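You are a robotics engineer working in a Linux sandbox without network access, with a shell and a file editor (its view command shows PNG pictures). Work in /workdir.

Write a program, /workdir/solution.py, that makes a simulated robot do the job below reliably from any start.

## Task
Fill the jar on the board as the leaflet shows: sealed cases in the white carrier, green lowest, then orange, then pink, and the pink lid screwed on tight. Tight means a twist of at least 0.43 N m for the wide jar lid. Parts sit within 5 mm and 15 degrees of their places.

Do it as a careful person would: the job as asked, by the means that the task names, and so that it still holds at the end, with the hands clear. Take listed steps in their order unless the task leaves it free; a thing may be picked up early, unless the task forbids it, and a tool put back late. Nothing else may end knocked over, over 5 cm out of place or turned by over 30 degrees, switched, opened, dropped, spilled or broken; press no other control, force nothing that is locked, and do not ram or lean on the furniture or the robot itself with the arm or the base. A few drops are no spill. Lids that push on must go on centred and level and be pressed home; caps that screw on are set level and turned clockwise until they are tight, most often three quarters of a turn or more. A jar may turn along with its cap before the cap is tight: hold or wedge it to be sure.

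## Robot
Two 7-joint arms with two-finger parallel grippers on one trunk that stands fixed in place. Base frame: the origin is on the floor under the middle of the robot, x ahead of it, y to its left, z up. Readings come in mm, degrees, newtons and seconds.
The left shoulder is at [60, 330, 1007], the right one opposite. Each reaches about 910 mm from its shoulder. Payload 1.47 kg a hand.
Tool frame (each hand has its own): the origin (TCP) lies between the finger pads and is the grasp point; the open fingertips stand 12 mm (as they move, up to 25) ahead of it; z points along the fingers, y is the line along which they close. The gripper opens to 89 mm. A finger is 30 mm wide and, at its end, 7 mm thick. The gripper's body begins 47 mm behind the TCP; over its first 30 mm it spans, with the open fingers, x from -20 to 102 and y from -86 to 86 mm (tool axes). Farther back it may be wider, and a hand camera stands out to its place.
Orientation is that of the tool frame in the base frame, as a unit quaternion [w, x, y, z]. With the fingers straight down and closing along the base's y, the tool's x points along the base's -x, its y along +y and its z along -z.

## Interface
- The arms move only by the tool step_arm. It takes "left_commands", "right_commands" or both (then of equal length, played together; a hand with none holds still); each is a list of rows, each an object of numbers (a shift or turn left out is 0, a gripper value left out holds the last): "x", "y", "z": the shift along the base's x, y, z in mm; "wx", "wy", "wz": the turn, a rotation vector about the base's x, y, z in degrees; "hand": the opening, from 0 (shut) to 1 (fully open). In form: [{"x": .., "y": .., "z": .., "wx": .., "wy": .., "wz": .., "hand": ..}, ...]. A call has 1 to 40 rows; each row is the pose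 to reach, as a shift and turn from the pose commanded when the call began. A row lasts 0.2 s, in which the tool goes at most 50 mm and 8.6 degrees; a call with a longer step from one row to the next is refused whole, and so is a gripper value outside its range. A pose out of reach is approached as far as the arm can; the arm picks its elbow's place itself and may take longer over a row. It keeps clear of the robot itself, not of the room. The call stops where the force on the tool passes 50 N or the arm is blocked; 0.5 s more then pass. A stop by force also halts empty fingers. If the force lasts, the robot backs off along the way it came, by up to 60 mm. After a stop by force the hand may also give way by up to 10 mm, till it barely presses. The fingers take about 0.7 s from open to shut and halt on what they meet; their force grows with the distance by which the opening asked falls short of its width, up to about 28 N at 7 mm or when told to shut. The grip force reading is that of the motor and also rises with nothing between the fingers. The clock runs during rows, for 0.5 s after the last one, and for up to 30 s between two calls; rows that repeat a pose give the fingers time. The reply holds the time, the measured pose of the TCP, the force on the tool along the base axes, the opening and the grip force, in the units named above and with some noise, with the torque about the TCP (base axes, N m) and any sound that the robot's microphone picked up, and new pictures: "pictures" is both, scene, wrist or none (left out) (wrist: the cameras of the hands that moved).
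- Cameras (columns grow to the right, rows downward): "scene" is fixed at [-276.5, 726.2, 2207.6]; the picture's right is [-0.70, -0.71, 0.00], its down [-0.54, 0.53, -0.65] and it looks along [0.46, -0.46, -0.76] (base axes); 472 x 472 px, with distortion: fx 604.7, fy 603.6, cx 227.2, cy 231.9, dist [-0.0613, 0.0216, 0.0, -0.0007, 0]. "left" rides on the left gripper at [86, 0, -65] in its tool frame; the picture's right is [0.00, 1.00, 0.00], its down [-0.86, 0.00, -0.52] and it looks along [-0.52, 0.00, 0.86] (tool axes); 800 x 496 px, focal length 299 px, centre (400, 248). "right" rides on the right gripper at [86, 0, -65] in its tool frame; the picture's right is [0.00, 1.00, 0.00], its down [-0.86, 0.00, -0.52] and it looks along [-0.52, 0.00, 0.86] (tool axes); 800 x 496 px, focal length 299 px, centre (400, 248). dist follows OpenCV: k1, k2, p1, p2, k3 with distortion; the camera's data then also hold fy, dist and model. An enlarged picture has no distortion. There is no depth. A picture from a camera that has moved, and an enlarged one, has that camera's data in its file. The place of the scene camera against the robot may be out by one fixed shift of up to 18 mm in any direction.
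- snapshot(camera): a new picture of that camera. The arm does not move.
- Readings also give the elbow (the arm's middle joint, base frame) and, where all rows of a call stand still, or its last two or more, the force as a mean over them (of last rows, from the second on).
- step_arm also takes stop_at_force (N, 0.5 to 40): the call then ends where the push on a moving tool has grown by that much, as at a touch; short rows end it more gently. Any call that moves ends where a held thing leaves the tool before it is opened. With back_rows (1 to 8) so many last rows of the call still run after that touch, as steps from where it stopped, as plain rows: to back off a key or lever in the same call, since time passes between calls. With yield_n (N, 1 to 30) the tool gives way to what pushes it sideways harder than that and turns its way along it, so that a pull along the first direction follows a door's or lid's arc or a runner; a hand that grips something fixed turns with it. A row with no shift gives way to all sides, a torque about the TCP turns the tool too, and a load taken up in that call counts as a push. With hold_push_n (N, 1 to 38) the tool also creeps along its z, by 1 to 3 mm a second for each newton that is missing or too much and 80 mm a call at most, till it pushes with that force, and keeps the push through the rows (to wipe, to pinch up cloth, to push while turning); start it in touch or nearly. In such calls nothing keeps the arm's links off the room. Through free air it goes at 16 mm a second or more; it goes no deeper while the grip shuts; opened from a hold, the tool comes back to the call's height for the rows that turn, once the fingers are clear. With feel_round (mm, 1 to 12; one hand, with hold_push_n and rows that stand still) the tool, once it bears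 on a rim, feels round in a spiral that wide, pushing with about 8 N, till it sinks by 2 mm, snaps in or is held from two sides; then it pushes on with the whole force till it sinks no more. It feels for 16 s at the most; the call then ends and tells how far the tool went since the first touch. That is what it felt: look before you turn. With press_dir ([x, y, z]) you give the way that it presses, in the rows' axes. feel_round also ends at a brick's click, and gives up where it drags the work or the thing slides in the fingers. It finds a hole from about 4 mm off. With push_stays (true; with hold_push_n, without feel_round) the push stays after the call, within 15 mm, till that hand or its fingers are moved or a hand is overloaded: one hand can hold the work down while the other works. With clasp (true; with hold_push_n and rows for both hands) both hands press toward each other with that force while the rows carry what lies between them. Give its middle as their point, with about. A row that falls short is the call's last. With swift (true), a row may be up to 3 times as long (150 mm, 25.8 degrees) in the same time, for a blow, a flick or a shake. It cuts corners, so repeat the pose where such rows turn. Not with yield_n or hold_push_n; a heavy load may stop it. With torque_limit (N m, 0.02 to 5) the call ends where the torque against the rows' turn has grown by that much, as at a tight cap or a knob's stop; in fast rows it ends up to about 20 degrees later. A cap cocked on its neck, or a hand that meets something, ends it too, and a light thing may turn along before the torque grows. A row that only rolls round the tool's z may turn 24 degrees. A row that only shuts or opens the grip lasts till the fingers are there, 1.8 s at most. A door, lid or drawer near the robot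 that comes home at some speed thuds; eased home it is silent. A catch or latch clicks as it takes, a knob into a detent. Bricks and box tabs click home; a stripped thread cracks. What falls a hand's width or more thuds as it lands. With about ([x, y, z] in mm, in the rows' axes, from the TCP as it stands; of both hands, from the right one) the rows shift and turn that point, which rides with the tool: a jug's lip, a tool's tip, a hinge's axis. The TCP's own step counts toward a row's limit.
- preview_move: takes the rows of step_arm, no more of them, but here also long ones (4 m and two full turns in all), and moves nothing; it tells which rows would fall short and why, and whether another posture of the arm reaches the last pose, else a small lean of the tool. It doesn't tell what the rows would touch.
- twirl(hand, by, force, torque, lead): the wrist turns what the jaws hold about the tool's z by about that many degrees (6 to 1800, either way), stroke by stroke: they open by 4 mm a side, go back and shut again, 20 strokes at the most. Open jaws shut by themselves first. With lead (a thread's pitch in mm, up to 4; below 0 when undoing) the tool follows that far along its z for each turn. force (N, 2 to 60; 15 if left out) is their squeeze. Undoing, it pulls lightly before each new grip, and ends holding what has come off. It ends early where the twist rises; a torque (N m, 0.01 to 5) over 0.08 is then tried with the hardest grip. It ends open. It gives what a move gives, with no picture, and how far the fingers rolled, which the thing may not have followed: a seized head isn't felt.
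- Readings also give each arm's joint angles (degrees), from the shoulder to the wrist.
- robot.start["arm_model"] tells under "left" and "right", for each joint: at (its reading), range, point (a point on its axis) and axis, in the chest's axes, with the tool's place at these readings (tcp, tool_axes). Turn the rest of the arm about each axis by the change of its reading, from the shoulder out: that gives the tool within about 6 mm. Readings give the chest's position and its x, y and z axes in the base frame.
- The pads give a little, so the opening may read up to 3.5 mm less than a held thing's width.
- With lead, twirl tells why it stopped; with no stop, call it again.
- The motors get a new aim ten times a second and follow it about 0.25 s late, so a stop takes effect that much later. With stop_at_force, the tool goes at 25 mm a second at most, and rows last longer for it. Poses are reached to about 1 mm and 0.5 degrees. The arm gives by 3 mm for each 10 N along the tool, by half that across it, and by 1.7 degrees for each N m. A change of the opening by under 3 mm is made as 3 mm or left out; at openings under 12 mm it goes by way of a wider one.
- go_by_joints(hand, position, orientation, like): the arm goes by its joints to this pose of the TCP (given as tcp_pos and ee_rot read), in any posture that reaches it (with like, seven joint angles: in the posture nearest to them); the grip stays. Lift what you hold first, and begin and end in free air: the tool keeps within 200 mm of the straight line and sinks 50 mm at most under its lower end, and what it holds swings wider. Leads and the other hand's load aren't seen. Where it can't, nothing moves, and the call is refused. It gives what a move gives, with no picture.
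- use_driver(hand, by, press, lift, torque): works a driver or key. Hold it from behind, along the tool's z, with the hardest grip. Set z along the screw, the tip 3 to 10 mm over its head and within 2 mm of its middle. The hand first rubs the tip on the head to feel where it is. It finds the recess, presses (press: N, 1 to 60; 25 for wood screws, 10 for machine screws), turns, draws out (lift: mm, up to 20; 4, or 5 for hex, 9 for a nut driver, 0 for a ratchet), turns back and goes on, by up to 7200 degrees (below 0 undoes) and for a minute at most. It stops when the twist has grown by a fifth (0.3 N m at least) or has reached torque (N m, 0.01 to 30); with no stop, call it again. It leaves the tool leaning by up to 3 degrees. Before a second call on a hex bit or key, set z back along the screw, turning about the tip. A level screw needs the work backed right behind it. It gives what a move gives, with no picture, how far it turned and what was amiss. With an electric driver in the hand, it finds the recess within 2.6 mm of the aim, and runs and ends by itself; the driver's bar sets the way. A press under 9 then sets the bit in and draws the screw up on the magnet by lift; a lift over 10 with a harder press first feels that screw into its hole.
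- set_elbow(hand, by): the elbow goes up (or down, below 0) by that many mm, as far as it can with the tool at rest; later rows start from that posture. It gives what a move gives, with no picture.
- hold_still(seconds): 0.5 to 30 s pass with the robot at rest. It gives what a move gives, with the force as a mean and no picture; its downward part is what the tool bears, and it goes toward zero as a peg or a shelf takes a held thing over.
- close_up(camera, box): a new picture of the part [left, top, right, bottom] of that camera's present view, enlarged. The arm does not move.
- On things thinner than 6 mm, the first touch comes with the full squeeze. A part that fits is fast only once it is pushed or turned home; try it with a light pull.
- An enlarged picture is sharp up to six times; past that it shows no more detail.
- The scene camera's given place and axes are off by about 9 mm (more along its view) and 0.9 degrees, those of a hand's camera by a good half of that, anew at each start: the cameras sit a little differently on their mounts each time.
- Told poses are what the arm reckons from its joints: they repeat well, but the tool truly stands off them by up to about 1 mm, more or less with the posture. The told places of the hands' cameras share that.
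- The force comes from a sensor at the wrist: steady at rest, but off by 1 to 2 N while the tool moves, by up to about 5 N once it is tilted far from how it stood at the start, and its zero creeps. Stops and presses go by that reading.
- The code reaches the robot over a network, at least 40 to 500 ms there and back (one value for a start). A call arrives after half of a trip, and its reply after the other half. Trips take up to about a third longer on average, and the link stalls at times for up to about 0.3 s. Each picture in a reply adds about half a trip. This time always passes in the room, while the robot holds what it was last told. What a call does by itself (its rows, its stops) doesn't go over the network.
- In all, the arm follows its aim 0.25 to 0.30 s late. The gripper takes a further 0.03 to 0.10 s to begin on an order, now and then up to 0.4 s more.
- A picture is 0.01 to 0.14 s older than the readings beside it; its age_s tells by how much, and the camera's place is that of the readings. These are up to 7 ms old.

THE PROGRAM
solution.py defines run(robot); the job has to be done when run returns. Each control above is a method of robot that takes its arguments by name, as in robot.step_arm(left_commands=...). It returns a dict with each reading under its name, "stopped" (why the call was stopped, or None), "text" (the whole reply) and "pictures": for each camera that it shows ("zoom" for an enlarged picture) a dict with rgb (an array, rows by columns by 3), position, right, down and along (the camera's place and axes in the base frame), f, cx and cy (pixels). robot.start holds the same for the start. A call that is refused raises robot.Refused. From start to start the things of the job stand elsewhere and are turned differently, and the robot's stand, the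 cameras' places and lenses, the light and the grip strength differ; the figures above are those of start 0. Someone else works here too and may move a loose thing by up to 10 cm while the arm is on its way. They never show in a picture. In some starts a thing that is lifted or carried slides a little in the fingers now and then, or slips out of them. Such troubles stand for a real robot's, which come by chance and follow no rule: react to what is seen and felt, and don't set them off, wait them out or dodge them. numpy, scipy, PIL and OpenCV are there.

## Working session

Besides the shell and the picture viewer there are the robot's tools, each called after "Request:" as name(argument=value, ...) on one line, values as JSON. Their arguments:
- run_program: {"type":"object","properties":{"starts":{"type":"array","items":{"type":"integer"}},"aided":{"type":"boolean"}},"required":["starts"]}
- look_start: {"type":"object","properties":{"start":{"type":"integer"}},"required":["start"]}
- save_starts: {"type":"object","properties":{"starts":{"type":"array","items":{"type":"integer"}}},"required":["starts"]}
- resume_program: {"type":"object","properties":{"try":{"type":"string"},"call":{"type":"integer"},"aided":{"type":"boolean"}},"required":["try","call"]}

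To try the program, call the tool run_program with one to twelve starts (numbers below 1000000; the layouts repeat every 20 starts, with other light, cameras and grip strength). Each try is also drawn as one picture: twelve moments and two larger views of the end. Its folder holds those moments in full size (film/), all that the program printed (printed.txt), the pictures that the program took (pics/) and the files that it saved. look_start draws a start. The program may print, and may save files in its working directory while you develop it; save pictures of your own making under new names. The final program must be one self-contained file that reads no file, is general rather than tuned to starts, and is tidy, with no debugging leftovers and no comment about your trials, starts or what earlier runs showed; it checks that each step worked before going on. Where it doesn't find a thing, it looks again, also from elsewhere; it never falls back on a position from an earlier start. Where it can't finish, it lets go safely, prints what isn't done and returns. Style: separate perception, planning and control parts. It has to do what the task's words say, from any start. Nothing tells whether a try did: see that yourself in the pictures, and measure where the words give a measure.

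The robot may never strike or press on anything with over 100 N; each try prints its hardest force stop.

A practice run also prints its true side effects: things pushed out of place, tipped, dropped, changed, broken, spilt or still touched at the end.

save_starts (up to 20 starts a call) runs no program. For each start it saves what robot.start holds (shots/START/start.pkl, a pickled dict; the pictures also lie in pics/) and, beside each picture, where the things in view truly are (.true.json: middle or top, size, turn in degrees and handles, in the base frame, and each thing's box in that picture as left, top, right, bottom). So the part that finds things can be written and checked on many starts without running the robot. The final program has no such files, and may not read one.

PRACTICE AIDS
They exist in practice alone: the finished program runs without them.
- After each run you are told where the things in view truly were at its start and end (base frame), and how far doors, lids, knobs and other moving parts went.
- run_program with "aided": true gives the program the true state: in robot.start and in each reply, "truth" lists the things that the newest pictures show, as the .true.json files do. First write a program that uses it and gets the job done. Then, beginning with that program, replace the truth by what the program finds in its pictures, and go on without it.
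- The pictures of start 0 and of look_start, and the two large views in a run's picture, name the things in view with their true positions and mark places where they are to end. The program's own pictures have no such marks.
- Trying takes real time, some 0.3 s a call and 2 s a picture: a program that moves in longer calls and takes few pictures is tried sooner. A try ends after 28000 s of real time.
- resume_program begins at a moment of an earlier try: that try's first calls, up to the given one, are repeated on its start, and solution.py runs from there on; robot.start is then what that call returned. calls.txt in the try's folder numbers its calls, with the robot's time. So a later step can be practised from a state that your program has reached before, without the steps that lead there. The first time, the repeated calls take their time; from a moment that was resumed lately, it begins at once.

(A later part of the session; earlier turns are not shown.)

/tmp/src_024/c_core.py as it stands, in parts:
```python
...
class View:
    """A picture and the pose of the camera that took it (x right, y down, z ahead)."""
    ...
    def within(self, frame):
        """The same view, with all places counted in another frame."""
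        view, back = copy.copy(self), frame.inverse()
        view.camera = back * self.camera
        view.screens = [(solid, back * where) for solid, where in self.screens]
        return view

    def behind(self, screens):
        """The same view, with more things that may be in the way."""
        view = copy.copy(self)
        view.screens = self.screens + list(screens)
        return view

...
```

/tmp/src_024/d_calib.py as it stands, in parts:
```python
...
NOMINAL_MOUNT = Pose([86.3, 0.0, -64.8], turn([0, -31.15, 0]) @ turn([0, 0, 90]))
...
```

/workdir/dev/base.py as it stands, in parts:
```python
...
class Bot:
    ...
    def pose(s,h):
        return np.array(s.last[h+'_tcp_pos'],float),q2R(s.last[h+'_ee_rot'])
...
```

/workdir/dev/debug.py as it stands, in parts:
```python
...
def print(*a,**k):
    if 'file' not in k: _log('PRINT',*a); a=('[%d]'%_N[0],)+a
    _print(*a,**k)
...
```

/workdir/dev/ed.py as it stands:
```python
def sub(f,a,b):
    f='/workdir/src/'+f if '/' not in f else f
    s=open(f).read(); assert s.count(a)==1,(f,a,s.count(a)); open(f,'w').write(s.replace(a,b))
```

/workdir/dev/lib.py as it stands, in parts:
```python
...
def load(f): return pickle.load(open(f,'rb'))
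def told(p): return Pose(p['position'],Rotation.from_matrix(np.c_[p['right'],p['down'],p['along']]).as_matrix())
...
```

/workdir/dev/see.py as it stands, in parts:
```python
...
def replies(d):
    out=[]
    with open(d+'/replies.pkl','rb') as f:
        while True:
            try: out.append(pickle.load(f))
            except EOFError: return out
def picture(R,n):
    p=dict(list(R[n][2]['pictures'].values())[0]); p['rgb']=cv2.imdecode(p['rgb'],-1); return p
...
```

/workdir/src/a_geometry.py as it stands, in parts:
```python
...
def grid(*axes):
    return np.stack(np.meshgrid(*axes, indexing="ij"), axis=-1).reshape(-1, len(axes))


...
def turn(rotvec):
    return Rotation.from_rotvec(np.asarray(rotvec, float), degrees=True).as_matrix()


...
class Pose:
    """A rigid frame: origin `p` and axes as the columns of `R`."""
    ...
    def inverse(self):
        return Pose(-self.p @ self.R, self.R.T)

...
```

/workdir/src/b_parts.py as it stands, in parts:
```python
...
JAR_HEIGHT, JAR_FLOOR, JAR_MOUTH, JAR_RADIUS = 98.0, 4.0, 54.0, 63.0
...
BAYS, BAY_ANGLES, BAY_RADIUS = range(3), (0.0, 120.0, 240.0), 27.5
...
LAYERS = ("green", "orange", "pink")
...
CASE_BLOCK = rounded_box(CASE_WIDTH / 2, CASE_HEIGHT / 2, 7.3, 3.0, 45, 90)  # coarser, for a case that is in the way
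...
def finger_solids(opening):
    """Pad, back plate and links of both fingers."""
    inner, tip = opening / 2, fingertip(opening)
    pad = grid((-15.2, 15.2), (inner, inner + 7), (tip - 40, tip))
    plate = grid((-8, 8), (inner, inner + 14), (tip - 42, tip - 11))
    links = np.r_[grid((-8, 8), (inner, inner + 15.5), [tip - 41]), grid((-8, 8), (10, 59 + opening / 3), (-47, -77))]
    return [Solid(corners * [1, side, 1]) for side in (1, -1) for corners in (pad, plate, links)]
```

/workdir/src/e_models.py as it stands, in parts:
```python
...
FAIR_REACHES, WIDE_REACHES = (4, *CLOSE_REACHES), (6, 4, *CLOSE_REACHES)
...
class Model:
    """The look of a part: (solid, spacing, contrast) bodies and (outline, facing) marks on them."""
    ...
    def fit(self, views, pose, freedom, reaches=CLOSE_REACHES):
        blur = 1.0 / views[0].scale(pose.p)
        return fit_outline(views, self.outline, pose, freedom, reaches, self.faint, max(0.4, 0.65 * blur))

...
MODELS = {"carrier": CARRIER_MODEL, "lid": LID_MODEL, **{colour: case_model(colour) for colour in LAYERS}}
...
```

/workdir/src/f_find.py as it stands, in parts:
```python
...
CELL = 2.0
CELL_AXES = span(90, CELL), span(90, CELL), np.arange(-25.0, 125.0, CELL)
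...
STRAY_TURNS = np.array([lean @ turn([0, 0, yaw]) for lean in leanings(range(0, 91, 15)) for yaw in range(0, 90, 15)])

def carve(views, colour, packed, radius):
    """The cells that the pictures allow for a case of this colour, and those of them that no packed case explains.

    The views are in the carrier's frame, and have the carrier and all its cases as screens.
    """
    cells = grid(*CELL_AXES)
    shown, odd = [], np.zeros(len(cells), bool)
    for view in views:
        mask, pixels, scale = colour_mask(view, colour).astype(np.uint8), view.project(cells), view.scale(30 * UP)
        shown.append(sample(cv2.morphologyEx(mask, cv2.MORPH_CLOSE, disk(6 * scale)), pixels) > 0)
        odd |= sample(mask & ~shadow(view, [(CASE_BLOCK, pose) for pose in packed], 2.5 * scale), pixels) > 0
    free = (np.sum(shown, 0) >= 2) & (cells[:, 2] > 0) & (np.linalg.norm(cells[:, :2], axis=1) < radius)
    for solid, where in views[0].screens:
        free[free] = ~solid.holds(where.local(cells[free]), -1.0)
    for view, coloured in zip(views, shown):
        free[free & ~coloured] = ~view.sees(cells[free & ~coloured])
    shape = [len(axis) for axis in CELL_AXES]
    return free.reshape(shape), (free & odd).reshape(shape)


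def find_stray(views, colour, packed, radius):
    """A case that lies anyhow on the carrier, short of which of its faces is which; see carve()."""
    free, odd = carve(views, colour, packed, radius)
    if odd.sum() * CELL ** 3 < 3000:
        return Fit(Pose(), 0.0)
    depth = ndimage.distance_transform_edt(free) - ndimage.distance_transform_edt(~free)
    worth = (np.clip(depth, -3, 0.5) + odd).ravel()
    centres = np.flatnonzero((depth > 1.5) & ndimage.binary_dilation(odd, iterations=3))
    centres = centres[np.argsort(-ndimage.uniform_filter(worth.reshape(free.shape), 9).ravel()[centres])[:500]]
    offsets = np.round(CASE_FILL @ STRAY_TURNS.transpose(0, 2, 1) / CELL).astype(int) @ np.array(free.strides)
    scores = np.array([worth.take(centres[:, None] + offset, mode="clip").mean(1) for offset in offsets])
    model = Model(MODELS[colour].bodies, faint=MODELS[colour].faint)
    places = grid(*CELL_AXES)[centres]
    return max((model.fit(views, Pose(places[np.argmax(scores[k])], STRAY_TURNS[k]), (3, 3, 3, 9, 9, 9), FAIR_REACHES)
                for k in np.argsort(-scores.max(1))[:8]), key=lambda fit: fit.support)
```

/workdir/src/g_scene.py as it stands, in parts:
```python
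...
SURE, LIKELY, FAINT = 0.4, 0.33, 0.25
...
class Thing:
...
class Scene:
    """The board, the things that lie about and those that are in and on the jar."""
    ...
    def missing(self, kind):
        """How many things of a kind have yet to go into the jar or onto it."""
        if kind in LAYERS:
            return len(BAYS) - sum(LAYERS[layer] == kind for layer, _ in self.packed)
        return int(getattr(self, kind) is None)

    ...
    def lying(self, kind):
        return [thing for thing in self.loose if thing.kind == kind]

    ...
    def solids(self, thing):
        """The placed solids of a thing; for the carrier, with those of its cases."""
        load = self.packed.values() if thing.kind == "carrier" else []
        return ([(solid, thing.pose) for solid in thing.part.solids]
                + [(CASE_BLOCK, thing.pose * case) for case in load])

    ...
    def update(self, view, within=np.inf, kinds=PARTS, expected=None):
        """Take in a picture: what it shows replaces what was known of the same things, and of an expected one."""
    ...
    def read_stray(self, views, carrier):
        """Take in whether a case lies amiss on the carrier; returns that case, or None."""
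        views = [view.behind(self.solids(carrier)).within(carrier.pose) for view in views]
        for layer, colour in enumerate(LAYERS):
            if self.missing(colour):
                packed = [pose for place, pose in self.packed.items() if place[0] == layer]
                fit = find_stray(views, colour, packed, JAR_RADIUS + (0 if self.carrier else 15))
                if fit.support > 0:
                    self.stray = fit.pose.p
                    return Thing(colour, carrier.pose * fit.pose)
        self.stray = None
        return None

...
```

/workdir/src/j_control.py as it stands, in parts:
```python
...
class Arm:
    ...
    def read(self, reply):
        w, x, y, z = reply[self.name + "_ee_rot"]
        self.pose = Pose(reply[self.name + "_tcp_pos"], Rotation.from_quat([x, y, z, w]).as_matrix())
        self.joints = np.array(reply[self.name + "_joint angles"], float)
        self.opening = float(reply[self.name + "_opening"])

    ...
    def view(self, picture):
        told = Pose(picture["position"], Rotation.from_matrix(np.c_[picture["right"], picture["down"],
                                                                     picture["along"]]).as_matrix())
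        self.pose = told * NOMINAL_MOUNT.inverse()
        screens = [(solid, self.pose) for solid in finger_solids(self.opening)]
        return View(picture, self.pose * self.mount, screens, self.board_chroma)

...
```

```bash
cd /workdir; ls runs/026*; grep -v -E "drift|spot|go_b" runs/026_start602/log.txt | cut -c1-220 | head -120; cat dev/data.py dev/lib.py dev/see.py
```

```text
calls.txt
ck
film
film.png
log.txt
pics
printed.txt
replies.pkl
solution.py
[165   0.0] ===== recover
[167 288.6]    find_carrier_in_jar sup 0.64 [-0.2  2.5  4.1] yaw -179.0 tilt 0.0
[167 288.6]    BAYS 5 o0: -7° 0.0 -2.3 z0.0 t1 s0.91 l0.75 | o1: 12° 1.4 -2.2 z-0.1 t1 s0.79 l0.74 | g2: -4° -0.9 2.2 z0.1 t1 s0.70 l0.02
[167 288.6]    fit_jar sup 0.58 [437.6 -38.3 761.4] yaw -0.3 tilt 0.0
[167 288.6]    CARRIER [-0.3 -2.3  0.3] yaw 1.1 tilt 0.0 off
[175 307.0]    fit ['carrier'] sup 0.60 [437.5 -36.3 766.1] yaw -179.3 tilt 0.0 moved [-0.3 -0.3  0.4  0.   0.  -0.1]
[175 307.0]    carve orange 4 free 64024 odd 14456
[175 307.0]    find_stray sup 0.19 [-20.4   3.1  36.9] yaw 4.9 tilt 84.5
[175 307.0]    STRAY orange [457.9 -39.2 803.1] axis [-0.99, 0.03, 0.1] truth []
[175 307.0] ===== lift_carrier
[175 307.0]    plan lifting 0.1s ('right', 'carrier', '[437.5 -36.3 766.1] yaw -179.3 tilt 0.0', 'grip', 'w 16 slant 0 tip [ 0.  0. 72.]', 'bay', None, 'goal', '[305.1 -37.6 761.4] yaw 0.0 tilt 0.0')
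[177 316.8]    fit ['carrier'] sup 0.67 [437.8 -36.3 765.8] yaw -179.3 tilt 0.0 moved [ 0.3  0.1 -0.3  0.  -0.   0. ]
[178 318.4] r step  [437.2 -36.3 892.5] err [-0.6 -0.  -0.2 -0.2 -0.1 -0.3] open 34.0 F [-0.2, -0.2, 0.6] T [0.03, -0.04, 0.0] j7 -157  
[179 319.3] r step  [437.7 -36.1 881.1] err [-0.1  0.2  0.4 -0.2 -0.3 -0.3] open 34.0 F [-0.2, -0.4, 0.0] T [0.07, -0.04, -0.01] j7 -157  
[180 320.7] r step touch [437.7 -36.1 862.8] err [-0.1  0.2  0.1 -0.2 -0.3 -0.3] open 34.0 F [-0.1, -0.3, 0.0] T [0.07, -0.03, -0.02] j7 -156  
[181 321.9] r step  [437.6 -36.1 862.9] err [-0.2  0.2  0.2 -0.1 -0.2  0.2] open 15.6 F [0.1, -0.5, 0.1] T [0.07, 0.0, 0.0] j7 -157  
[182 326.6] r step touch [438.3 -36.5 960.9] err [ 0.5 -0.2  0.2 -0.1 -0.2  0.2] open 15.6 F [-0.2, -0.1, -0.8] T [0.04, -0.04, 0.0] j7 -158  
[183 327.6] r step  [437.4 -36.9 990.9] err [-0.4 -0.6  0.2 -0.2 -0.1  0.2] open 15.6 F [0.1, -0.2, -1.1] T [0.06, 0.01, -0.01] j7 -158  
[185 333.8] r step  [305.3 -37.7 888.3] err [ 0.2 -0.1 -0.   0.  -0.   0.2] open 15.6 F [-0.2, -0.1, -0.7] T [0.03, -0.04, -0.02] j7 34  
[186 333.8]    find_held sup 0.88 [ 0.9  0.1 96.2] yaw 17.6 tilt 179.9
[187 336.0] r step touch [303.5 -37.8 865.7] err [-0.6  0.2  0.1 -0.1  0.  -0.1] open 15.6 F [0.0, 0.0, -0.8] T [0.02, -0.01, 0.0] j7 34  
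[188 337.3] r step touch [304.  -37.9 858.6] err [-0.1  0.1  2.5 -0.1  0.  -0.1] open 15.6 F [-0.2, -0.4, 0.2] T [0.07, -0.06, -0.01] j7 34 stopped in row 2 (right hand): the force on the tool changed by as muc 
[189 338.3] r step  [303.9 -37.9 858.6] err [-0.1  0.   0.   0.   0.   0. ] open 34.0 F [-0.3, -0.3, 0.2] T [0.05, -0.05, -0.01] j7 34  
[190 340.2] r step  [304.8 -38.2 974.8] err [-0.3 -0.6  0.5  0.1 -0.1  0.2] open 34.0 F [-0.2, -0.3, -0.4] T [0.07, -0.03, -0.01] j7 34  
[190 340.2] ===== take_off_stray
[192 345.0]    fit ['carrier'] sup 0.81 [306.1 -36.9 761.9] yaw -0.1 tilt 0.1 moved [ 1.2  0.8 -0.5  0.  -0.  -0. ]
[192 345.0]    BAYS 5 o0: -6° -0.8 -2.0 z-0.0 t0 s0.77 l0.75 | o1: 11° 0.1 -0.2 z0.0 t0 s0.73 l0.75 | g2: -5° -0.4 2.6 z-0.1 t1 s0.64 l0.66
[200 357.1]    fit ['carrier'] sup 0.63 [305.8 -36.7 762.4] yaw -0.1 tilt 0.1 moved [-0.4  0.2  0.5  0.   0.   0.1]
[200 357.1]    carve orange 4 free 84592 odd 31032
[200 357.1]    find_stray sup 0.50 [-33.6   4.4  20.9] yaw 52.4 tilt 75.2
[200 357.1]    STRAY orange [272.2 -32.2 783.2] axis [0.53, 0.81, 0.25] truth [([270.0, -36.0, 782.0], -107.0, 90)]
[200 357.1]    plan unpacking 1.6s None
[200 357.1] PRINT Trouble: no way was found to take the stray orange case.
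[200 357.1] ===== recover
[202 363.9]    find_carrier_in_jar sup 0.13 [2.6 3.1 4.1] yaw -127.7 tilt 0.0
[202 363.9]    fit_jar sup 0.58 [437.9 -38.5 761.3] yaw -0.3 tilt 0.0
[202 363.9] ===== take_off_stray
[204 372.7]    fit ['carrier'] sup 0.82 [305.9 -36.7 761.9] yaw -0.2 tilt 0.1 moved [ 0.2  0.  -0.4  0.  -0.  -0.1]
[204 372.7]    BAYS 5 o0: -5° -0.8 -2.1 z-0.0 t0 s0.77 l0.75 | o1: 11° 0.2 -0.3 z-0.1 t1 s0.72 l0.75 | g2: -5° -0.4 2.6 z-0.1 t1 s0.63 l0.66
[212 385.0]    fit ['carrier'] sup 0.69 [305.7 -36.7 762.3] yaw -0.1 tilt 0.1 moved [-0.2 -0.   0.4  0.  -0.   0.1]
[212 385.0]    carve orange 4 free 85256 odd 31576
[212 385.0]    find_stray sup 0.59 [-35.    2.2  19.7] yaw 51.7 tilt 86.8
[212 385.0]    STRAY orange [270.7 -34.4 782. ] axis [0.57, 0.82, 0.05] truth [([270.0, -36.0, 782.0], -107.0, 90)]
[212 385.0]    plan unpacking 1.5s ('left', 'orange', '[270.7 -34.4 782. ] yaw 51.5 tilt 86.9', 'grip', 'w 35 slant 5 tip [-1.5  0.  -6. ]', 'bay', None, 'goal', '[ 275.9 -117.6  778.6] yaw 0.0 tilt 90.0')
[215 399.8] l step  [263.2 -40.7 840.1] err [ 0.7 -1.1  2.7 -0.2  0.1 -0. ] open 39.2 F [0.5, 0.9, 4.9] T [-0.04, -0.03, 0.04] j7 -56  
[216 400.6] l step  [263.2 -41.1 839.5] err [ 0.7 -1.5  2.1  0.  -0.8  0.1] open 39.6 F [1.5, 0.2, 8.6] T [0.04, -0.14, 0.0] j7 -54  
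[217 401.7] l step touch [263.3 -41.3 839.7] err [-1.8 -1.8 32.2 -0.4 -1.2  0.1] open 38.8 F [-0.3, 0.2, 1.9] T [0.07, 0.03, 0.03] j7 -54 stopped in row 2 (left hand): the force on the tool changed by as much 
[217 401.7] PRINT Trouble: the fingers met something on their way to the orange case on the carrier.
[217 401.7] ===== recover
[218 403.4] l step  [260.  -40.8 926.2] err [-0.1  0.4 -0.1  0.   0.2  0. ] open 39.2 F [0.6, -0.1, -0.2] T [0.04, 0.1, 0.02] j7 -58  
[220 407.2] l step  [438.1 -38.1 974.3] err [0.2 0.4 0.1 0.  0.2 0. ] open 34.0 F [0.7, 0.2, -0.4] T [-0.01, 0.11, 0.01] j7 -151  
[221 407.2]    find_carrier_in_jar sup 0.18 [ 3.9 -0.2  4.1] yaw 132.1 tilt 0.0
[221 407.2]    fit_jar sup 0.52 [436.  -39.5 761.1] yaw -0.6 tilt 0.0
[221 407.2] ===== take_off_stray
[223 415.9]    fit ['carrier'] sup 0.80 [306.2 -40.5 761.8] yaw 0.4 tilt 0.1 moved [ 0.5 -3.8 -0.5  0.  -0.   0.5]
[223 415.9]    BAYS 5 o0: -5° -0.6 -1.8 z-0.3 t1 s0.77 l0.73 | o1: 11° 0.6 -0.4 z-0.2 t1 s0.79 l0.72 | g2: -5° -0.9 2.5 z-0.0 t0 s0.67 l0.68
[231 432.8]    fit ['carrier'] sup 0.67 [306.1 -40.2 762.1] yaw 0.5 tilt 0.1 moved [-0.1  0.4  0.3  0.   0.   0.1]
[231 432.8]    carve orange 4 free 85168 odd 30184
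[231 432.8]    find_stray sup 0.60 [-35.2   2.   19.6] yaw 52.1 tilt 88.5
[231 432.8]    STRAY orange [270.9 -38.4 781.6] axis [0.56, 0.83, 0.02] truth [([271.0, -38.0, 782.0], -72.0, 90)]
[231 432.8]    plan unpacking 1.7s ('left', 'orange', '[270.9 -38.4 781.6] yaw 52.5 tilt 88.6', 'grip', 'w 35 slant 4 tip [-1.9  0.  -7. ]', 'bay', None, 'goal', '[275.3  42.1 778.4] yaw 0.0 tilt 90.0')
[233 440.1] l step  [266.7 -44.3 926.3] err [-0.2 -0.2  0.2  0.  -0.3  0. ] open 39.2 F [0.7, 0.1, 0.2] T [0.01, 0.12, 0.02] j7 116  
[234 441.7] l step  [262.9 -43.4 838.1] err [-0.4 -0.1  0.4  0.1  0.1  0.1] open 39.2 F [0.0, 0.0, 0.4] T [0.01, 0.02, 0.02] j7 123  
[235 443.8] l step touch [265.6 -44.3 807.8] err [ 0.3 -0.5  0.1  0.1  0.1  0.1] open 39.2 F [0.0, 0.1, 0.0] T [0.0, 0.02, 0.02] j7 124  
[236 444.8] l step  [265.6 -44.2 807.8] err [ 0.3 -0.4  0.1  0.1  0.1  0.1] open 35.2 F [0.0, 0.0, 0.1] T [0.02, 0.02, 0.02] j7 124  
[237 446.9] l step touch [263.6 -43.3 838.4] err [ 0.3 -0.   0.7  0.1  0.1  0.1] open 35.2 F [0.2, 0.5, -0.2] T [-0.04, 0.04, 0.01] j7 123  
[238 448.5] l step  [267.3 -44.3 926.3] err [ 0.4 -0.2  0.2 -0.1  0.1  0. ] open 35.2 F [0.4, 0.4, 0.2] T [-0.04, 0.07, 0.02] j7 116  
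[240 452.1] l step  [268.9  42.2 835.4] err [ 0.6  0.1  0.6 -0.1 -0.1  0.2] open 35.2 F [0.4, 0.6, 0.0] T [-0.08, 0.07, 0.01] j7 54  
[241 452.1]    find_held sup 0.61 [ 6.2 -0.2 26.2] yaw -178.6 tilt 87.3
[242 454.2] l step touch [267.4  42.7 812.4] err [-0.4 -0.2  0.1  0.1 -0.1 -0.2] open 35.2 F [0.3, 0.2, 0.3] T [0.0, 0.07, 0.01] j7 56  
[243 455.6] l step touch [267.7  42.1 804.3] err [-0.1 -0.8  1.5 -0.1 -0.1 -0.2] open 35.2 F [0.2, 0.0, 0.7] T [0.01, 0.04, 0.02] j7 56 stopped in row 2 (left hand): the force on the tool changed by as much 
[244 456.6] l step  [268.6  42.7 804.2] err [ 0.9  0.6 -0.1  0.1 -0.   0. ] open 39.2 F [0.1, 0.1, 0.1] T [0.02, 0.03, 0.02] j7 56  
[245 458.4] l step  [268.   42.9 925.9] err [-0.3  0.8 -0.2 -0.1 -0.2  0.1] open 39.2 F [0.4, 0.2, -0.3] T [0.0, 0.07, 0.01] j7 54  
[246 458.4] ===== take_off_stray
[248 463.5] l step  [306.2 -40.6 974.4] err [ 0.1 -0.6  0.4  0.2  0.   0.1] open 34.0 F [0.4, 0.2, -0.1] T [0.0, 0.06, 0.01] j7 162  
[249 463.5]    fit ['carrier'] sup 0.84 [306.3 -40.3 761.8] yaw 0.4 tilt 0.1 moved [ 0.2 -0.1 -0.3  0.  -0.  -0.1]
[249 463.5]    BAYS 5 o0: -5° -0.7 -1.8 z-0.1 t1 s0.75 l0.72 | o1: 10° 0.6 -0.0 z-0.3 t1 s0.78 l0.72 | g2: -5° -0.8 2.4 z0.1 t1 s0.73 l0.67
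[257 480.5]    fit ['carrier'] sup 0.71 [306.1 -40.2 762. ] yaw 0.5 tilt 0.1 moved [-0.2  0.1  0.2  0.  -0.   0.1]
[257 480.5]    carve orange 4 free 54760 odd 3960
[257 480.5]    find_stray sup 0.18 [-32.1  68.4  23.1] yaw 71.1 tilt 95.0
[257 480.5]    STRAY orange [273.5  28.  784.9] axis [-0.99, -0.06, -0.09] truth []
[257 480.5]    plan unpacking 2.0s None
[257 480.5] PRINT Trouble: no way was found to take the stray orange case.
[257 480.5] ===== recover
[259 492.7]    find_carrier_in_jar sup 0.13 [-1.4  1.   3.9] yaw -151.2 tilt 0.0
[259 492.7]    fit_jar sup 0.50 [436.6 -39.3 761.2] yaw -0.6 tilt 0.0
[259 492.7] ===== take_off_stray
[261 501.4]    fit ['carrier'] sup 0.84 [306.1 -40.5 761.6] yaw 0.4 tilt 0.1 moved [-0.  -0.3 -0.4  0.  -0.  -0.1]
[261 501.4]    BAYS 5 o0: -5° -0.7 -1.6 z0.1 t1 s0.75 l0.74 | o1: 10° 0.6 -0.1 z-0.3 t1 s0.78 l0.72 | g2: -6° -0.8 2.5 z0.0 t1 s0.73 l0.68
[269 518.2]    fit ['carrier'] sup 0.69 [305.9 -40.2 762.1] yaw 0.5 tilt 0.1 moved [-0.2  0.3  0.5  0.  -0.   0.1]
[269 518.2]    carve orange 4 free 54712 odd 4192
[269 518.2]    find_stray sup 0.14 [-30.4  67.4  25.6] yaw 33.9 tilt 74.5
[269 518.2]    STRAY orange [275.   27.  787.6] axis [0.96, -0.02, 0.27] truth []
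[269 518.2]    plan unpacking 2.7s None
[269 518.2] PRINT Trouble: no way was found to take the stray orange case.
[269 518.2] ===== recover
[271 531.0]    find_carrier_in_jar sup 0.15 [ 3.9 -0.7  4. ] yaw -179.5 tilt 0.0
[271 531.0]    fit_jar sup 0.51 [436.5 -39.5 761. ] yaw -0.5 tilt 0.0
[271 531.0] ===== take_off_stray
[273 539.6]    fit ['carrier'] sup 0.84 [306.2 -40.3 761.7] yaw 0.4 tilt 0.1 moved [ 0.3 -0.2 -0.4  0.  -0.  -0.1]
[273 539.6]    BAYS 5 o0: -5° -0.6 -1.8 z-0.2 t1 s0.75 l0.72 | o1: 10° 0.5 -0.0 z-0.4 t1 s0.79 l0.72 | g2: -5° -0.9 2.4 z0.1 t0 s0.73 l0.67
[281 557.0]    fit ['carrier'] sup 0.70 [306.1 -40.  762.1] yaw 0.4 tilt 0.1 moved [-0.1  0.3  0.4  0.  -0.   0.1]
[281 557.0]    carve orange 4 free 54760 odd 4296
[281 557.0]    find_stray sup 0.15 [-30.8  68.4  25.8] yaw 30.9 tilt 74.7
[281 557.0]    STRAY orange [274.8  28.1 787.7] axis [0.96, -0.03, 0.26] truth []
[281 557.0]    plan unpacking 2.0s None
[281 557.0] PRINT Trouble: no way was found to take the stray orange case.
[281 557.0] ===== recover
[283 568.6]    find_carrier_in_jar sup 0.13 [ 3.8 -0.6  4. ] yaw 159.5 tilt 0.0
[283 568.6]    fit_jar sup 0.51 [436.4 -39.5 761. ] yaw -0.5 tilt 0.0
[283 568.6] ===== take_off_stray
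[285 577.0]    fit ['carrier'] sup 0.82 [306.4 -40.6 761.7] yaw 0.3 tilt 0.1 moved [ 0.3 -0.5 -0.5  0.  -0.  -0.1]
[285 577.0]    BAYS 5 o0: -5° -0.6 -1.8 z-0.2 t1 s0.76 l0.72 | o1: 10° 0.5 -0.1 z-0.3 t1 s0.78 l0.72 | g2: -5° -0.9 2.5 z0.0 t1 s0.73 l0.68
[293 594.0]    fit ['carrier'] sup 0.68 [306.2 -40.  762.1] yaw 0.6 tilt 0.1 moved [-0.2  0.6  0.4  0.   0.   0.3]
[293 594.0]    carve orange 4 free 54760 odd 4296
[293 594.0]    find_stray sup 0.16 [-30.9  67.3  26.1] yaw 31.4 tilt 74.6
[293 594.0]    STRAY orange [274.6  27.  788.1] axis [0.96, -0.04, 0.27] truth []
[293 594.0]    plan unpacking 2.7s None
[293 594.0] PRINT Trouble: no way was found to take the stray orange case.
[293 594.0] ===== recover
exec(open('/workdir/dev/see.py').read().split("if __name__")[0])
def run_views(d):
    """[(call, kind, view)] with the run's own calibration, and the board."""
    R=replies(d); cks=sorted(glob.glob(d+'/ck/*.pkl'),key=lambda f:int(os.path.basename(f)[:-4]))
    if R[0][2].get('time_s',0)>0 or len(cks)<2: return [],None
    st=load(cks[1]); f=d+'/mounts.pkl'
    if not os.path.exists(f):
        M={}
        for h in SIDES:
            ps=[picture(R,n) for n,(c,kw,r) in enumerate(R[:13]) if c=='snapshot' and kw['camera']==h]
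            m=measure_mount(ps).pose; M[h]=(m.p,m.R)
        pickle.dump(M,open(f,'wb'))
    M=load(f); out=[]; op={}
    for n,(c,kw,r) in enumerate(R):
        if not isinstance(r,dict): continue
        for h in SIDES:
            if h+'_opening' in r: op[h]=r[h+'_opening']
        if c in('snapshot','close_up'):
            h=kw['camera']; p=picture(R,n); T=told(p)*NOMINAL_MOUNT.inverse()
            v=View(p,T*Pose(*M[h]),[(s,T) for s in finger_solids(op[h])],st['arms'][h]['board_chroma']); v.tool=T; v.opening=op[h]; v.arm=h
            out.append((n,c,v))
    return out,Pose(*st['scene']['board'][1:])
import sys,glob,pickle,os,time,json
for _f in sorted(glob.glob('/workdir/src/*.py')):
    exec(compile(open(_f).read(),_f,'exec'),globals())
from PIL import Image
np.set_printoptions(suppress=True,precision=2,linewidth=170)
def load(f): return pickle.load(open(f,'rb'))
def told(p): return Pose(p['position'],Rotation.from_matrix(np.c_[p['right'],p['down'],p['along']]).as_matrix())
def show_img(view,s=1):
    im=view.rgb; im=np.clip(255*(im/np.percentile(im,98))**0.8,0,255).astype(np.uint8)
    return cv2.resize(im,None,fx=s,fy=s,interpolation=cv2.INTER_CUBIC) if s!=1 else im.copy()
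def dots(im,px,c=(0,255,255),s=1,r=1):
    for u in px:
        if np.all(np.abs(u)<1e4): cv2.circle(im,(int(round(((u[0]+.5)*s-.5)*16)),int(round(((u[1]+.5)*s-.5)*16))),int(r*16),c,-1,cv2.LINE_AA,4)
    return im
def tile(ims,cols,out='/tmp/a.png'):
    h=max(i.shape[0] for i in ims);w=max(i.shape[1] for i in ims)
    W=np.zeros((h*((len(ims)+cols-1)//cols),w*cols,3),np.uint8)
    for k,i in enumerate(ims): W[h*(k//cols):h*(k//cols)+i.shape[0],w*(k%cols):w*(k%cols)+i.shape[1]]=i if i.ndim==3 else i[...,None]
    Image.fromarray(W).save(out)
def text(im,t,xy=(4,16),c=(255,255,0),s=0.5):
    cv2.putText(im,t,tuple(int(v) for v in xy),0,s,(0,0,0),3); cv2.putText(im,t,tuple(int(v) for v in xy),0,s,c,1); return im
def qpose(p,q): return Pose(p,Rotation.from_quat([*q[1:],q[0]]).as_matrix())
_mounts={}
def mount_of(d,h):
    f=f'{d}/{h}_mount.pkl'
    if not os.path.exists(f):
        if os.path.exists(f'{d}/{h}_s0.pkl'): ps=[load(g) for g in (f'{d}/{h}_s0.pkl',f'{d}/{h}_s1.pkl') if os.path.exists(g)]
        else: ps=[load('/workdir/shots/%s/start.pkl'%d.split('start')[-1])['pictures'][h]]
        m=measure_mount(ps); pickle.dump((m.pose.p,m.pose.R),open(f,'wb'))
    return Pose(*load(f))
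def dview(d,name,src='told'):
    p=load(f'{d}/{name}.pkl'); h=p['cam']
    T=told(p)*NOMINAL_MOUNT.inverse() if src=='told' else qpose(p[h+'_p'],p[h+'_q'])
    v=View(p,T*mount_of(d,h)); v.tool=T; return v
def truth(d,name): return [t for t in load(d+'/truth.pkl') if t['name']==name]
DS=['/workdir/runs/009_start%d'%n for n in(25,3,28,14)]
def rectify(v,pose,half,s=4,grid_=10,hy=None):
    hy=hy or half
    g=np.stack(np.meshgrid(np.arange(-half,half,1/s)+.5/s,-(np.arange(-hy,hy,1/s)+.5/s)),-1)
    im=sample(show_img(v),v.project(pose.apply(np.concatenate([g,g[...,:1]*0],-1)))).copy()
    if grid_:
        o=im.copy()
        for k in range(-int(half//grid_),int(half//grid_)+1):
            x=int((half+k*grid_)*s); cv2.line(o,(x,0),(x,im.shape[0]),(0,255,255),1)
            if k%2==0: cv2.putText(im,str(k*grid_),(x-8,10),0,.35,(255,0,0),1)
        for k in range(-int(hy//grid_),int(hy//grid_)+1):
            y=int((hy-k*grid_)*s); cv2.line(o,(0,y),(im.shape[1],y),(0,255,255),1)
            if k%2==0: cv2.putText(im,str(k*grid_),(0,y+4),0,.35,(255,0,0),1)
        im=(im*.8+o*.2).astype(np.uint8)
    return im
def shot_truth(n):
    T={}
    for m in (n%20,n%20+20):
        for c in('scene','left','right'):
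            t=json.load(open(f'/workdir/shots/{m}/pics/000_{c}.true.json'))
            for x in t['things']:
                k=(x['name'],)+tuple(np.round(x['centre']))
                if not any(k[0]==o[0] and np.linalg.norm(np.subtract(k[1:],o[1:]))<5 for o in T): T[k]=x
    return list(T.values())
def shot_view(n,h):
    s=load(f'/workdir/shots/{n}/start.pkl'); f=f'/workdir/shots/{n}/{h}_mount.pkl'
    if not os.path.exists(f):
        m=measure_mount([s['pictures'][h]]); pickle.dump((m.pose.p,m.pose.R),open(f,'wb'))
    T=qpose(s[h+'_tcp_pos'],s[h+'_ee_rot']); v=View(s['pictures'][h],T*Pose(*load(f))); v.tool=T; return v
def scatter(sets,xr,yr,size=700,step=0.25):
    im=np.full((size,size,3),255,np.uint8)
    f=lambda x,y:(int((x-xr[0])/(xr[1]-xr[0])*size),int(size-(y-yr[0])/(yr[1]-yr[0])*size))
    for x in np.arange(xr[0],xr[1],step): cv2.line(im,f(x,yr[0]),f(x,yr[1]),(220,220,220)); cv2.putText(im,'%.2f'%x,(f(x,0)[0],size-4),0,.35,(0,0,0))
    for y in np.arange(yr[0],yr[1],step): cv2.line(im,f(xr[0],y),f(xr[1],y),(220,220,220)); cv2.putText(im,'%.2f'%y,(0,f(0,y)[1]),0,.35,(0,0,0))
    for c,X in sets:
        for x,y in X: cv2.circle(im,f(x,y),2,c,-1)
    return im
def descend(x,score,scales,steps=(0.6,0.3,0.3,0.15)):
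    score(x,True); best=score(x)
    for st in steps:
        for k in x:
            for sg in(1,-1):
                moved=False
                while True:
                    y=dict(x); y[k]+=sg*st*scales.get(k,1); s=score(y)
                    if s<=best: break
                    best,x,moved=s,y,True
                if moved: break
        score(x,True); best=score(x)
    return x
exec(open('/workdir/dev/lib.py').read())
def replies(d):
    out=[]
    with open(d+'/replies.pkl','rb') as f:
        while True:
            try: out.append(pickle.load(f))
            except EOFError: return out
def picture(R,n):
    p=dict(list(R[n][2]['pictures'].values())[0]); p['rgb']=cv2.imdecode(p['rgb'],-1); return p
def rundir(a): return a if '/' in a else sorted(glob.glob('/workdir/runs/*_start'+a))[-1]
if __name__=='__main__':
    ims=[]; cols=3; sc=0.66
    for a in sys.argv[1:]:
        if a[0]=='c': cols=int(a[1:]); continue
        if a[0]=='s': sc=float(a[1:]); continue
        d,ns=a.split(':'); R=replies(rundir(d))
        for n in ns.split(','):
            im=show_img(View(picture(R,int(n)),Pose())); ims.append(text(cv2.resize(im,None,fx=sc,fy=sc,interpolation=cv2.INTER_AREA),f'{d}:{n}'))
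    tile(ims,cols)
```

```bash
cd /workdir; ls runs/026_start602/ck; cat >> dev/data.py <<'E'
def ck_state(d,n):
    st=load(f'{d}/ck/{n}.pkl')
    def und(o):
        if isinstance(o,tuple) and len(o)==3 and isinstance(o[0],str) and o[0]=='Pose': return Pose(o[1],o[2])
        if isinstance(o,tuple) and len(o)==3 and isinstance(o[0],str) and o[0]=='Thing': return Thing(o[1],und(o[2]))
        if isinstance(o,list): return [und(x) for x in o]
        if isinstance(o,dict): return {k:und(x) for k,x in o.items()}
        return o
    s=Scene(); vars(s).update(und(st['scene'])); return s,und(st['arms']),st
def ck_views(d,calls,first=0):
    """views at these calls, calibrated as the next checkpoint has it"""
    R=replies(d); cks=sorted(int(os.path.basename(f)[:-4]) for f in glob.glob(d+'/ck/*.pkl'))
    s,arms,_=ck_state(d,min([c for c in cks if c>=max(calls)] or [cks[-1]])); out=[]
    for n in calls:
        c,kw,r=R[n-first]; h=kw['camera']; p=picture(R,n-first); T=told(p)*NOMINAL_MOUNT.inverse()
        op=next(x[2][h+'_opening'] for x in R[n-first::-1] if isinstance(x[2],dict) and h+'_opening' in x[2])
        v=View(p,T*arms[h]['mount'],[(q,T) for q in finger_solids(op)],arms[h]['board_chroma']); v.tool=T; v.truth=r.get('truth'); out.append(v)
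    return out,s
E
cat > /tmp/t1.py <<'E'
exec(open('/workdir/dev/data.py').read())
d='/workdir/runs/026_start602'
for last in (175,200,212,231,257):
    V,s=ck_views(d,[last-6,last-4,last-2,last],165)
    s,_,_=ck_state(d,{175:175,200:200,212:217,231:246,257:257}[last])
    car=s.carrier or s.lying('carrier')[0]
    print(last,[ (t.kind,t.pose.p) for t in s.loose])
    views=[v.behind(s.solids(car)).within(car.pose) for v in V]
    packed=[p for pl,p in s.packed.items() if pl[0]==1]
    t=time.time(); f=find_stray(views,'orange',packed,63 if s.carrier else 78); print('  ',f.support,f.pose.p,f.pose.tilt,f.pose.R[:,2],time.time()-t)
    model=Model(MODELS['orange'].bodies,faint=0.06)
    for k in range(3):
        f=model.fit(views,f.pose,(3,3,3,9,9,9),FAIR_REACHES); print('    ',f.support,f.pose.p,f.pose.tilt,f.pose.R[:,2])
E
python3 /tmp/t1.py
```

```text
165.pkl
175.pkl
190.pkl
200.pkl
202.pkl
217.pkl
221.pkl
246.pkl
257.pkl
259.pkl
269.pkl
271.pkl
281.pkl
283.pkl
293.pkl
295.pkl
305.pkl
307.pkl
317.pkl
319.pkl
329.pkl
175 [('lid', array([ 405.79, -300.58,  761.55])), ('pink', array([390.  ,  73.24, 770.65])), ('pink', array([244.42, 231.4 , 770.65])), ('pink', array([521.6 , 140.16, 766.44]))]
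   0.19476888256596556 [-20.38   3.11  36.95] 84.4574275290182 [ 0.99 -0.04  0.1 ] 3.1426684856414795
     0.20844389024216786 [-20.32   3.06  38.21] 86.04620368685829 [1.   0.   0.07]
     0.2149913550155947 [-20.63   2.93  39.16] 86.454588306041 [1.   0.01 0.06]
     0.2059133064236682 [-20.76   2.74  40.12] 87.73740962931488 [1.   0.01 0.04]
200 [('carrier', array([305.77, -36.75, 762.37])), ('lid', array([ 405.79, -300.58,  761.55])), ('pink', array([390.  ,  73.24, 770.65])), ('pink', array([244.42, 231.4 , 770.65])), ('pink', array([521.6 , 140.16, 766.44]))]
   0.49894298131054043 [-33.6    4.42  20.88] 75.2252185461954 [0.53 0.81 0.26] 2.337761640548706
     0.4964104362482888 [-33.74   4.48  21.02] 75.25197119410848 [0.53 0.81 0.25]
     0.4982052810587298 [-33.78   4.54  21.02] 75.01393059553403 [0.53 0.81 0.26]
     0.49712153381654944 [-33.78   4.52  21.02] 75.15600847322611 [0.53 0.81 0.26]
212 [('carrier', array([305.71, -36.7 , 762.31])), ('lid', array([ 405.79, -300.58,  761.55])), ('pink', array([390.  ,  73.24, 770.65])), ('pink', array([244.42, 231.4 , 770.65])), ('pink', array([521.6 , 140.16, 766.44]))]
   0.5926006739169732 [-35.02   2.22  19.74] 86.81115543400088 [0.57 0.82 0.06] 2.971006155014038
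     0.661026267663132 [-35.25   1.77  19.67] 89.27033144579543 [0.56 0.83 0.01]
     0.658692865862266 [-35.26   1.77  19.7 ] 89.30002569856315 [0.56 0.83 0.01]
     0.6586678971341776 [-35.26   1.77  19.7 ] 89.29894634478725 [0.56 0.83 0.01]
231 [('carrier', array([306.13, -40.15, 762.1 ])), ('lid', array([ 405.79, -300.58,  761.55])), ('pink', array([390.  ,  73.24, 770.65])), ('pink', array([244.42, 231.4 , 770.65])), ('pink', array([521.6 , 140.16, 766.44])), ('orange', array([275.1 ,  41.59, 779.2 ]))]
   0.600363913214068 [-35.19   2.02  19.55] 88.5205933182876 [0.56 0.83 0.03] 2.6489663124084473
     0.626506926167573 [-35.45   2.03  20.1 ] 88.41748322646245 [0.56 0.83 0.03]
     0.6298285735088837 [-35.68   2.22  20.01] 88.36358082280245 [0.56 0.83 0.03]
     0.6334321216510123 [-35.69   2.22  20.03] 88.40346481649465 [0.56 0.83 0.03]
257 [('carrier', array([306.12, -40.16, 761.96])), ('lid', array([ 405.79, -300.58,  761.55])), ('pink', array([390.  ,  73.24, 770.65])), ('pink', array([244.42, 231.4 , 770.65])), ('pink', array([521.6 , 140.16, 766.44])), ('orange', array([275.1 ,  41.59, 779.2 ]))]
   0.1789718179269278 [-32.05  68.4   23.1 ] 95.0047533150239 [-0.99 -0.05 -0.09] 2.3677265644073486
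     0.16283650056537932 [-32.19  68.15  23.14] 95.45276167881482 [-0.99 -0.04 -0.1 ]
     0.15942218078026163 [-32.67  67.95  22.99] 97.60595757614185 [-0.99 -0.03 -0.13]
     0.16834210906650743 [-32.89  68.5   22.91] 98.47941574528353 [-0.99 -0.02 -0.15]
```

```bash
cd /workdir; cat > /tmp/e1.py <<'E'
exec(open('/workdir/dev/ed.py').read())
sub('f_find.py','''def carve(views, colour, packed, radius):
    """The cells that the pictures allow for a case of this colour, and those of them that no packed case explains.

    The views are in the carrier's frame, and have the carrier and all its cases as screens.
    """''','''def carve(views, colour, known, radius):
    """The cells that the pictures allow for a case of this colour, and those of them that no known case explains.

    The views are in the carrier's frame, and have the carrier and all known cases as screens.
    """''')
sub('f_find.py','for pose in packed], 2.5 * scale)','for pose in known], 2.5 * scale)')
sub('f_find.py','''def find_stray(views, colour, packed, radius):''','''def find_stray(views, colour, known, radius):''')
sub('f_find.py','''    free, odd = carve(views, colour, packed, radius)
    if odd.sum() * CELL ** 3 < 3000:''','''    free, odd = carve(views, colour, known, radius)
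    if odd.sum() * CELL ** 3 < 4500:''')
sub('f_find.py','''    places = grid(*CELL_AXES)[centres]
    return max((model.fit(views, Pose(places[np.argmax(scores[k])], STRAY_TURNS[k]), (3, 3, 3, 9, 9, 9), FAIR_REACHES)
                for k in np.argsort(-scores.max(1))[:8]), key=lambda fit: fit.support)''','''    places = grid(*CELL_AXES)[centres]
    starts = [Pose(places[np.argmax(scores[k])], STRAY_TURNS[k]) for k in np.argsort(-scores.max(1))[:8]]
    for _ in range(3):
        best = max((model.fit(views, start, (3, 3, 3, 9, 9, 9), FAIR_REACHES) for start in starts),
                   key=lambda fit: fit.support)
        starts = [best.pose] + [best.pose * Pose(R=turn(axis)) for axis in 14 * np.r_[np.eye(3), -np.eye(3)]]
    return best''')
sub('g_scene.py','''        views = [view.behind(self.solids(carrier)).within(carrier.pose) for view in views]
        for layer, colour in enumerate(LAYERS):
            if self.missing(colour):
                packed = [pose for place, pose in self.packed.items() if place[0] == layer]
                fit = find_stray(views, colour, packed, JAR_RADIUS + (0 if self.carrier else 15))
                if fit.support > 0:
                    self.stray = fit.pose.p
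                    return Thing(colour, carrier.pose * fit.pose)
        self.stray = None
        return None''','''        cases = [(CASE_BLOCK, thing.pose) for thing in self.loose if thing.kind in LAYERS]
        views = [view.behind(self.solids(carrier) + cases).within(carrier.pose) for view in views]
        for layer, colour in enumerate(LAYERS):
            known = [pose for place, pose in self.packed.items() if place[0] == layer]
            known += [carrier.pose.inverse() * case.pose for case in self.lying(colour)]
            if len(known) < len(BAYS):
                fit = find_stray(views, colour, known, JAR_RADIUS + (0 if self.carrier else 10))
                if fit.support > (0 if self.carrier else FAINT):
                    self.stray = fit.pose.p
                    return Thing(colour, carrier.pose * fit.pose)
        self.stray = None
        return None''')
E
python3 /tmp/e1.py; sed -i 's/^    for k in range(3):/    for k in range(0):/' /tmp/t1.py; python3 /tmp/t1.py | grep -v carrier
```

```text
175 [('lid', array([ 405.79, -300.58,  761.55])), ('pink', array([390.  ,  73.24, 770.65])), ('pink', array([244.42, 231.4 , 770.65])), ('pink', array([521.6 , 140.16, 766.44]))]
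   0.2149913550155947 [-20.63   2.93  39.16] 86.454588306041 [1.   0.01 0.06] 4.741402864456177
   0.6086373156062435 [-35.2    1.89  19.94] 90.39091938138098 [ 0.56  0.83 -0.01] 4.792172431945801
   0.6665942222509893 [-35.25   1.75  19.71] 89.40465339474366 [0.56 0.83 0.01] 4.107954263687134
   0.6374859464196431 [-35.7    2.22  20.08] 88.52054065704262 [0.56 0.83 0.03] 4.747141122817993
   0.0 [0. 0. 0.] 0.0 [0. 0. 1.] 0.9755001068115234
```

```bash
cd /workdir; grep -H -E "slipped|shifted" runs/0*/printed.txt | cut -c6-140
```

```text
017_start105/printed.txt:    arm.set_opening(48); arm.glide((at*o).shifted(60*UP),(at*o).shifted(12*UP),at*o); arm.seize(th,o)
017_start106/printed.txt:    arm.set_opening(48); arm.glide((at*o).shifted(60*UP),(at*o).shifted(12*UP),at*o); arm.seize(th,o)
018_start106/printed.txt:e(up(seat*o),up(home*o2),(home*o2).shifted(10*UP),(home*o2).shifted(0.5*UP)); arm.release(45)
018_start106/printed.txt:    raise Trouble(f"the {lost.name} slipped out of the fingers")
018_start106/printed.txt:<run_path>.Trouble: the green case slipped out of the fingers
018_start146/printed.txt:    raise Trouble(f"the {lost.name} slipped out of the fingers")
018_start146/printed.txt:<run_path>.Trouble: the green case slipped out of the fingers
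020_start300/printed.txt:[144] Trouble: the pink case has shifted in the fingers.
020_start300/printed.txt:[198] Trouble: the pink case has shifted in the fingers.
020_start305/printed.txt:[77] Trouble: the green case slipped out of the fingers.
021_start324/printed.txt:    arm.glide(tool.shifted(40*UP),goal.shifted(20*UP),goal.shifted(5*UP),goal,goal)
021_start324/printed.txt:    raise Trouble(f"the {lost.name} slipped out of the fingers")
021_start324/printed.txt:<run_path>.Trouble: the orange case slipped out of the fingers
021_start344/printed.txt:    arm.glide(tool.shifted(40*UP),goal.shifted(20*UP),goal.shifted(5*UP),goal,goal)
022_start381/printed.txt:    raise Trouble(f"the {lost.name} slipped out of the fingers")
022_start381/printed.txt:<run_path>.Trouble: the green case slipped out of the fingers
023_start384/printed.txt:[40] trouble the orange case slipped out of the fingers
024_start503/printed.txt:[136] Trouble: the orange case slipped out of the fingers.
024_start503/printed.txt:[212] Trouble: the pink case slipped out of the fingers.
024_start509/printed.txt:[34] Trouble: the carrier has shifted in the fingers.
024_start510/printed.txt:[34] Trouble: the carrier has shifted in the fingers.
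024_start510/printed.txt:[190] Trouble: the pink case slipped out of the fingers.
024_start511/printed.txt:[146] Trouble: the orange case slipped out of the fingers.
024_start515/printed.txt:[58] Trouble: the green case slipped out of the fingers.
024_start518/printed.txt:[75] Trouble: the green case slipped out of the fingers.
024_start519/printed.txt:[54] Trouble: the green case slipped out of the fingers.
025_start602/printed.txt:[74] Trouble: the green case slipped out of the fingers.
025_start618/printed.txt:[297] Trouble: the orange case slipped out of the fingers.
```

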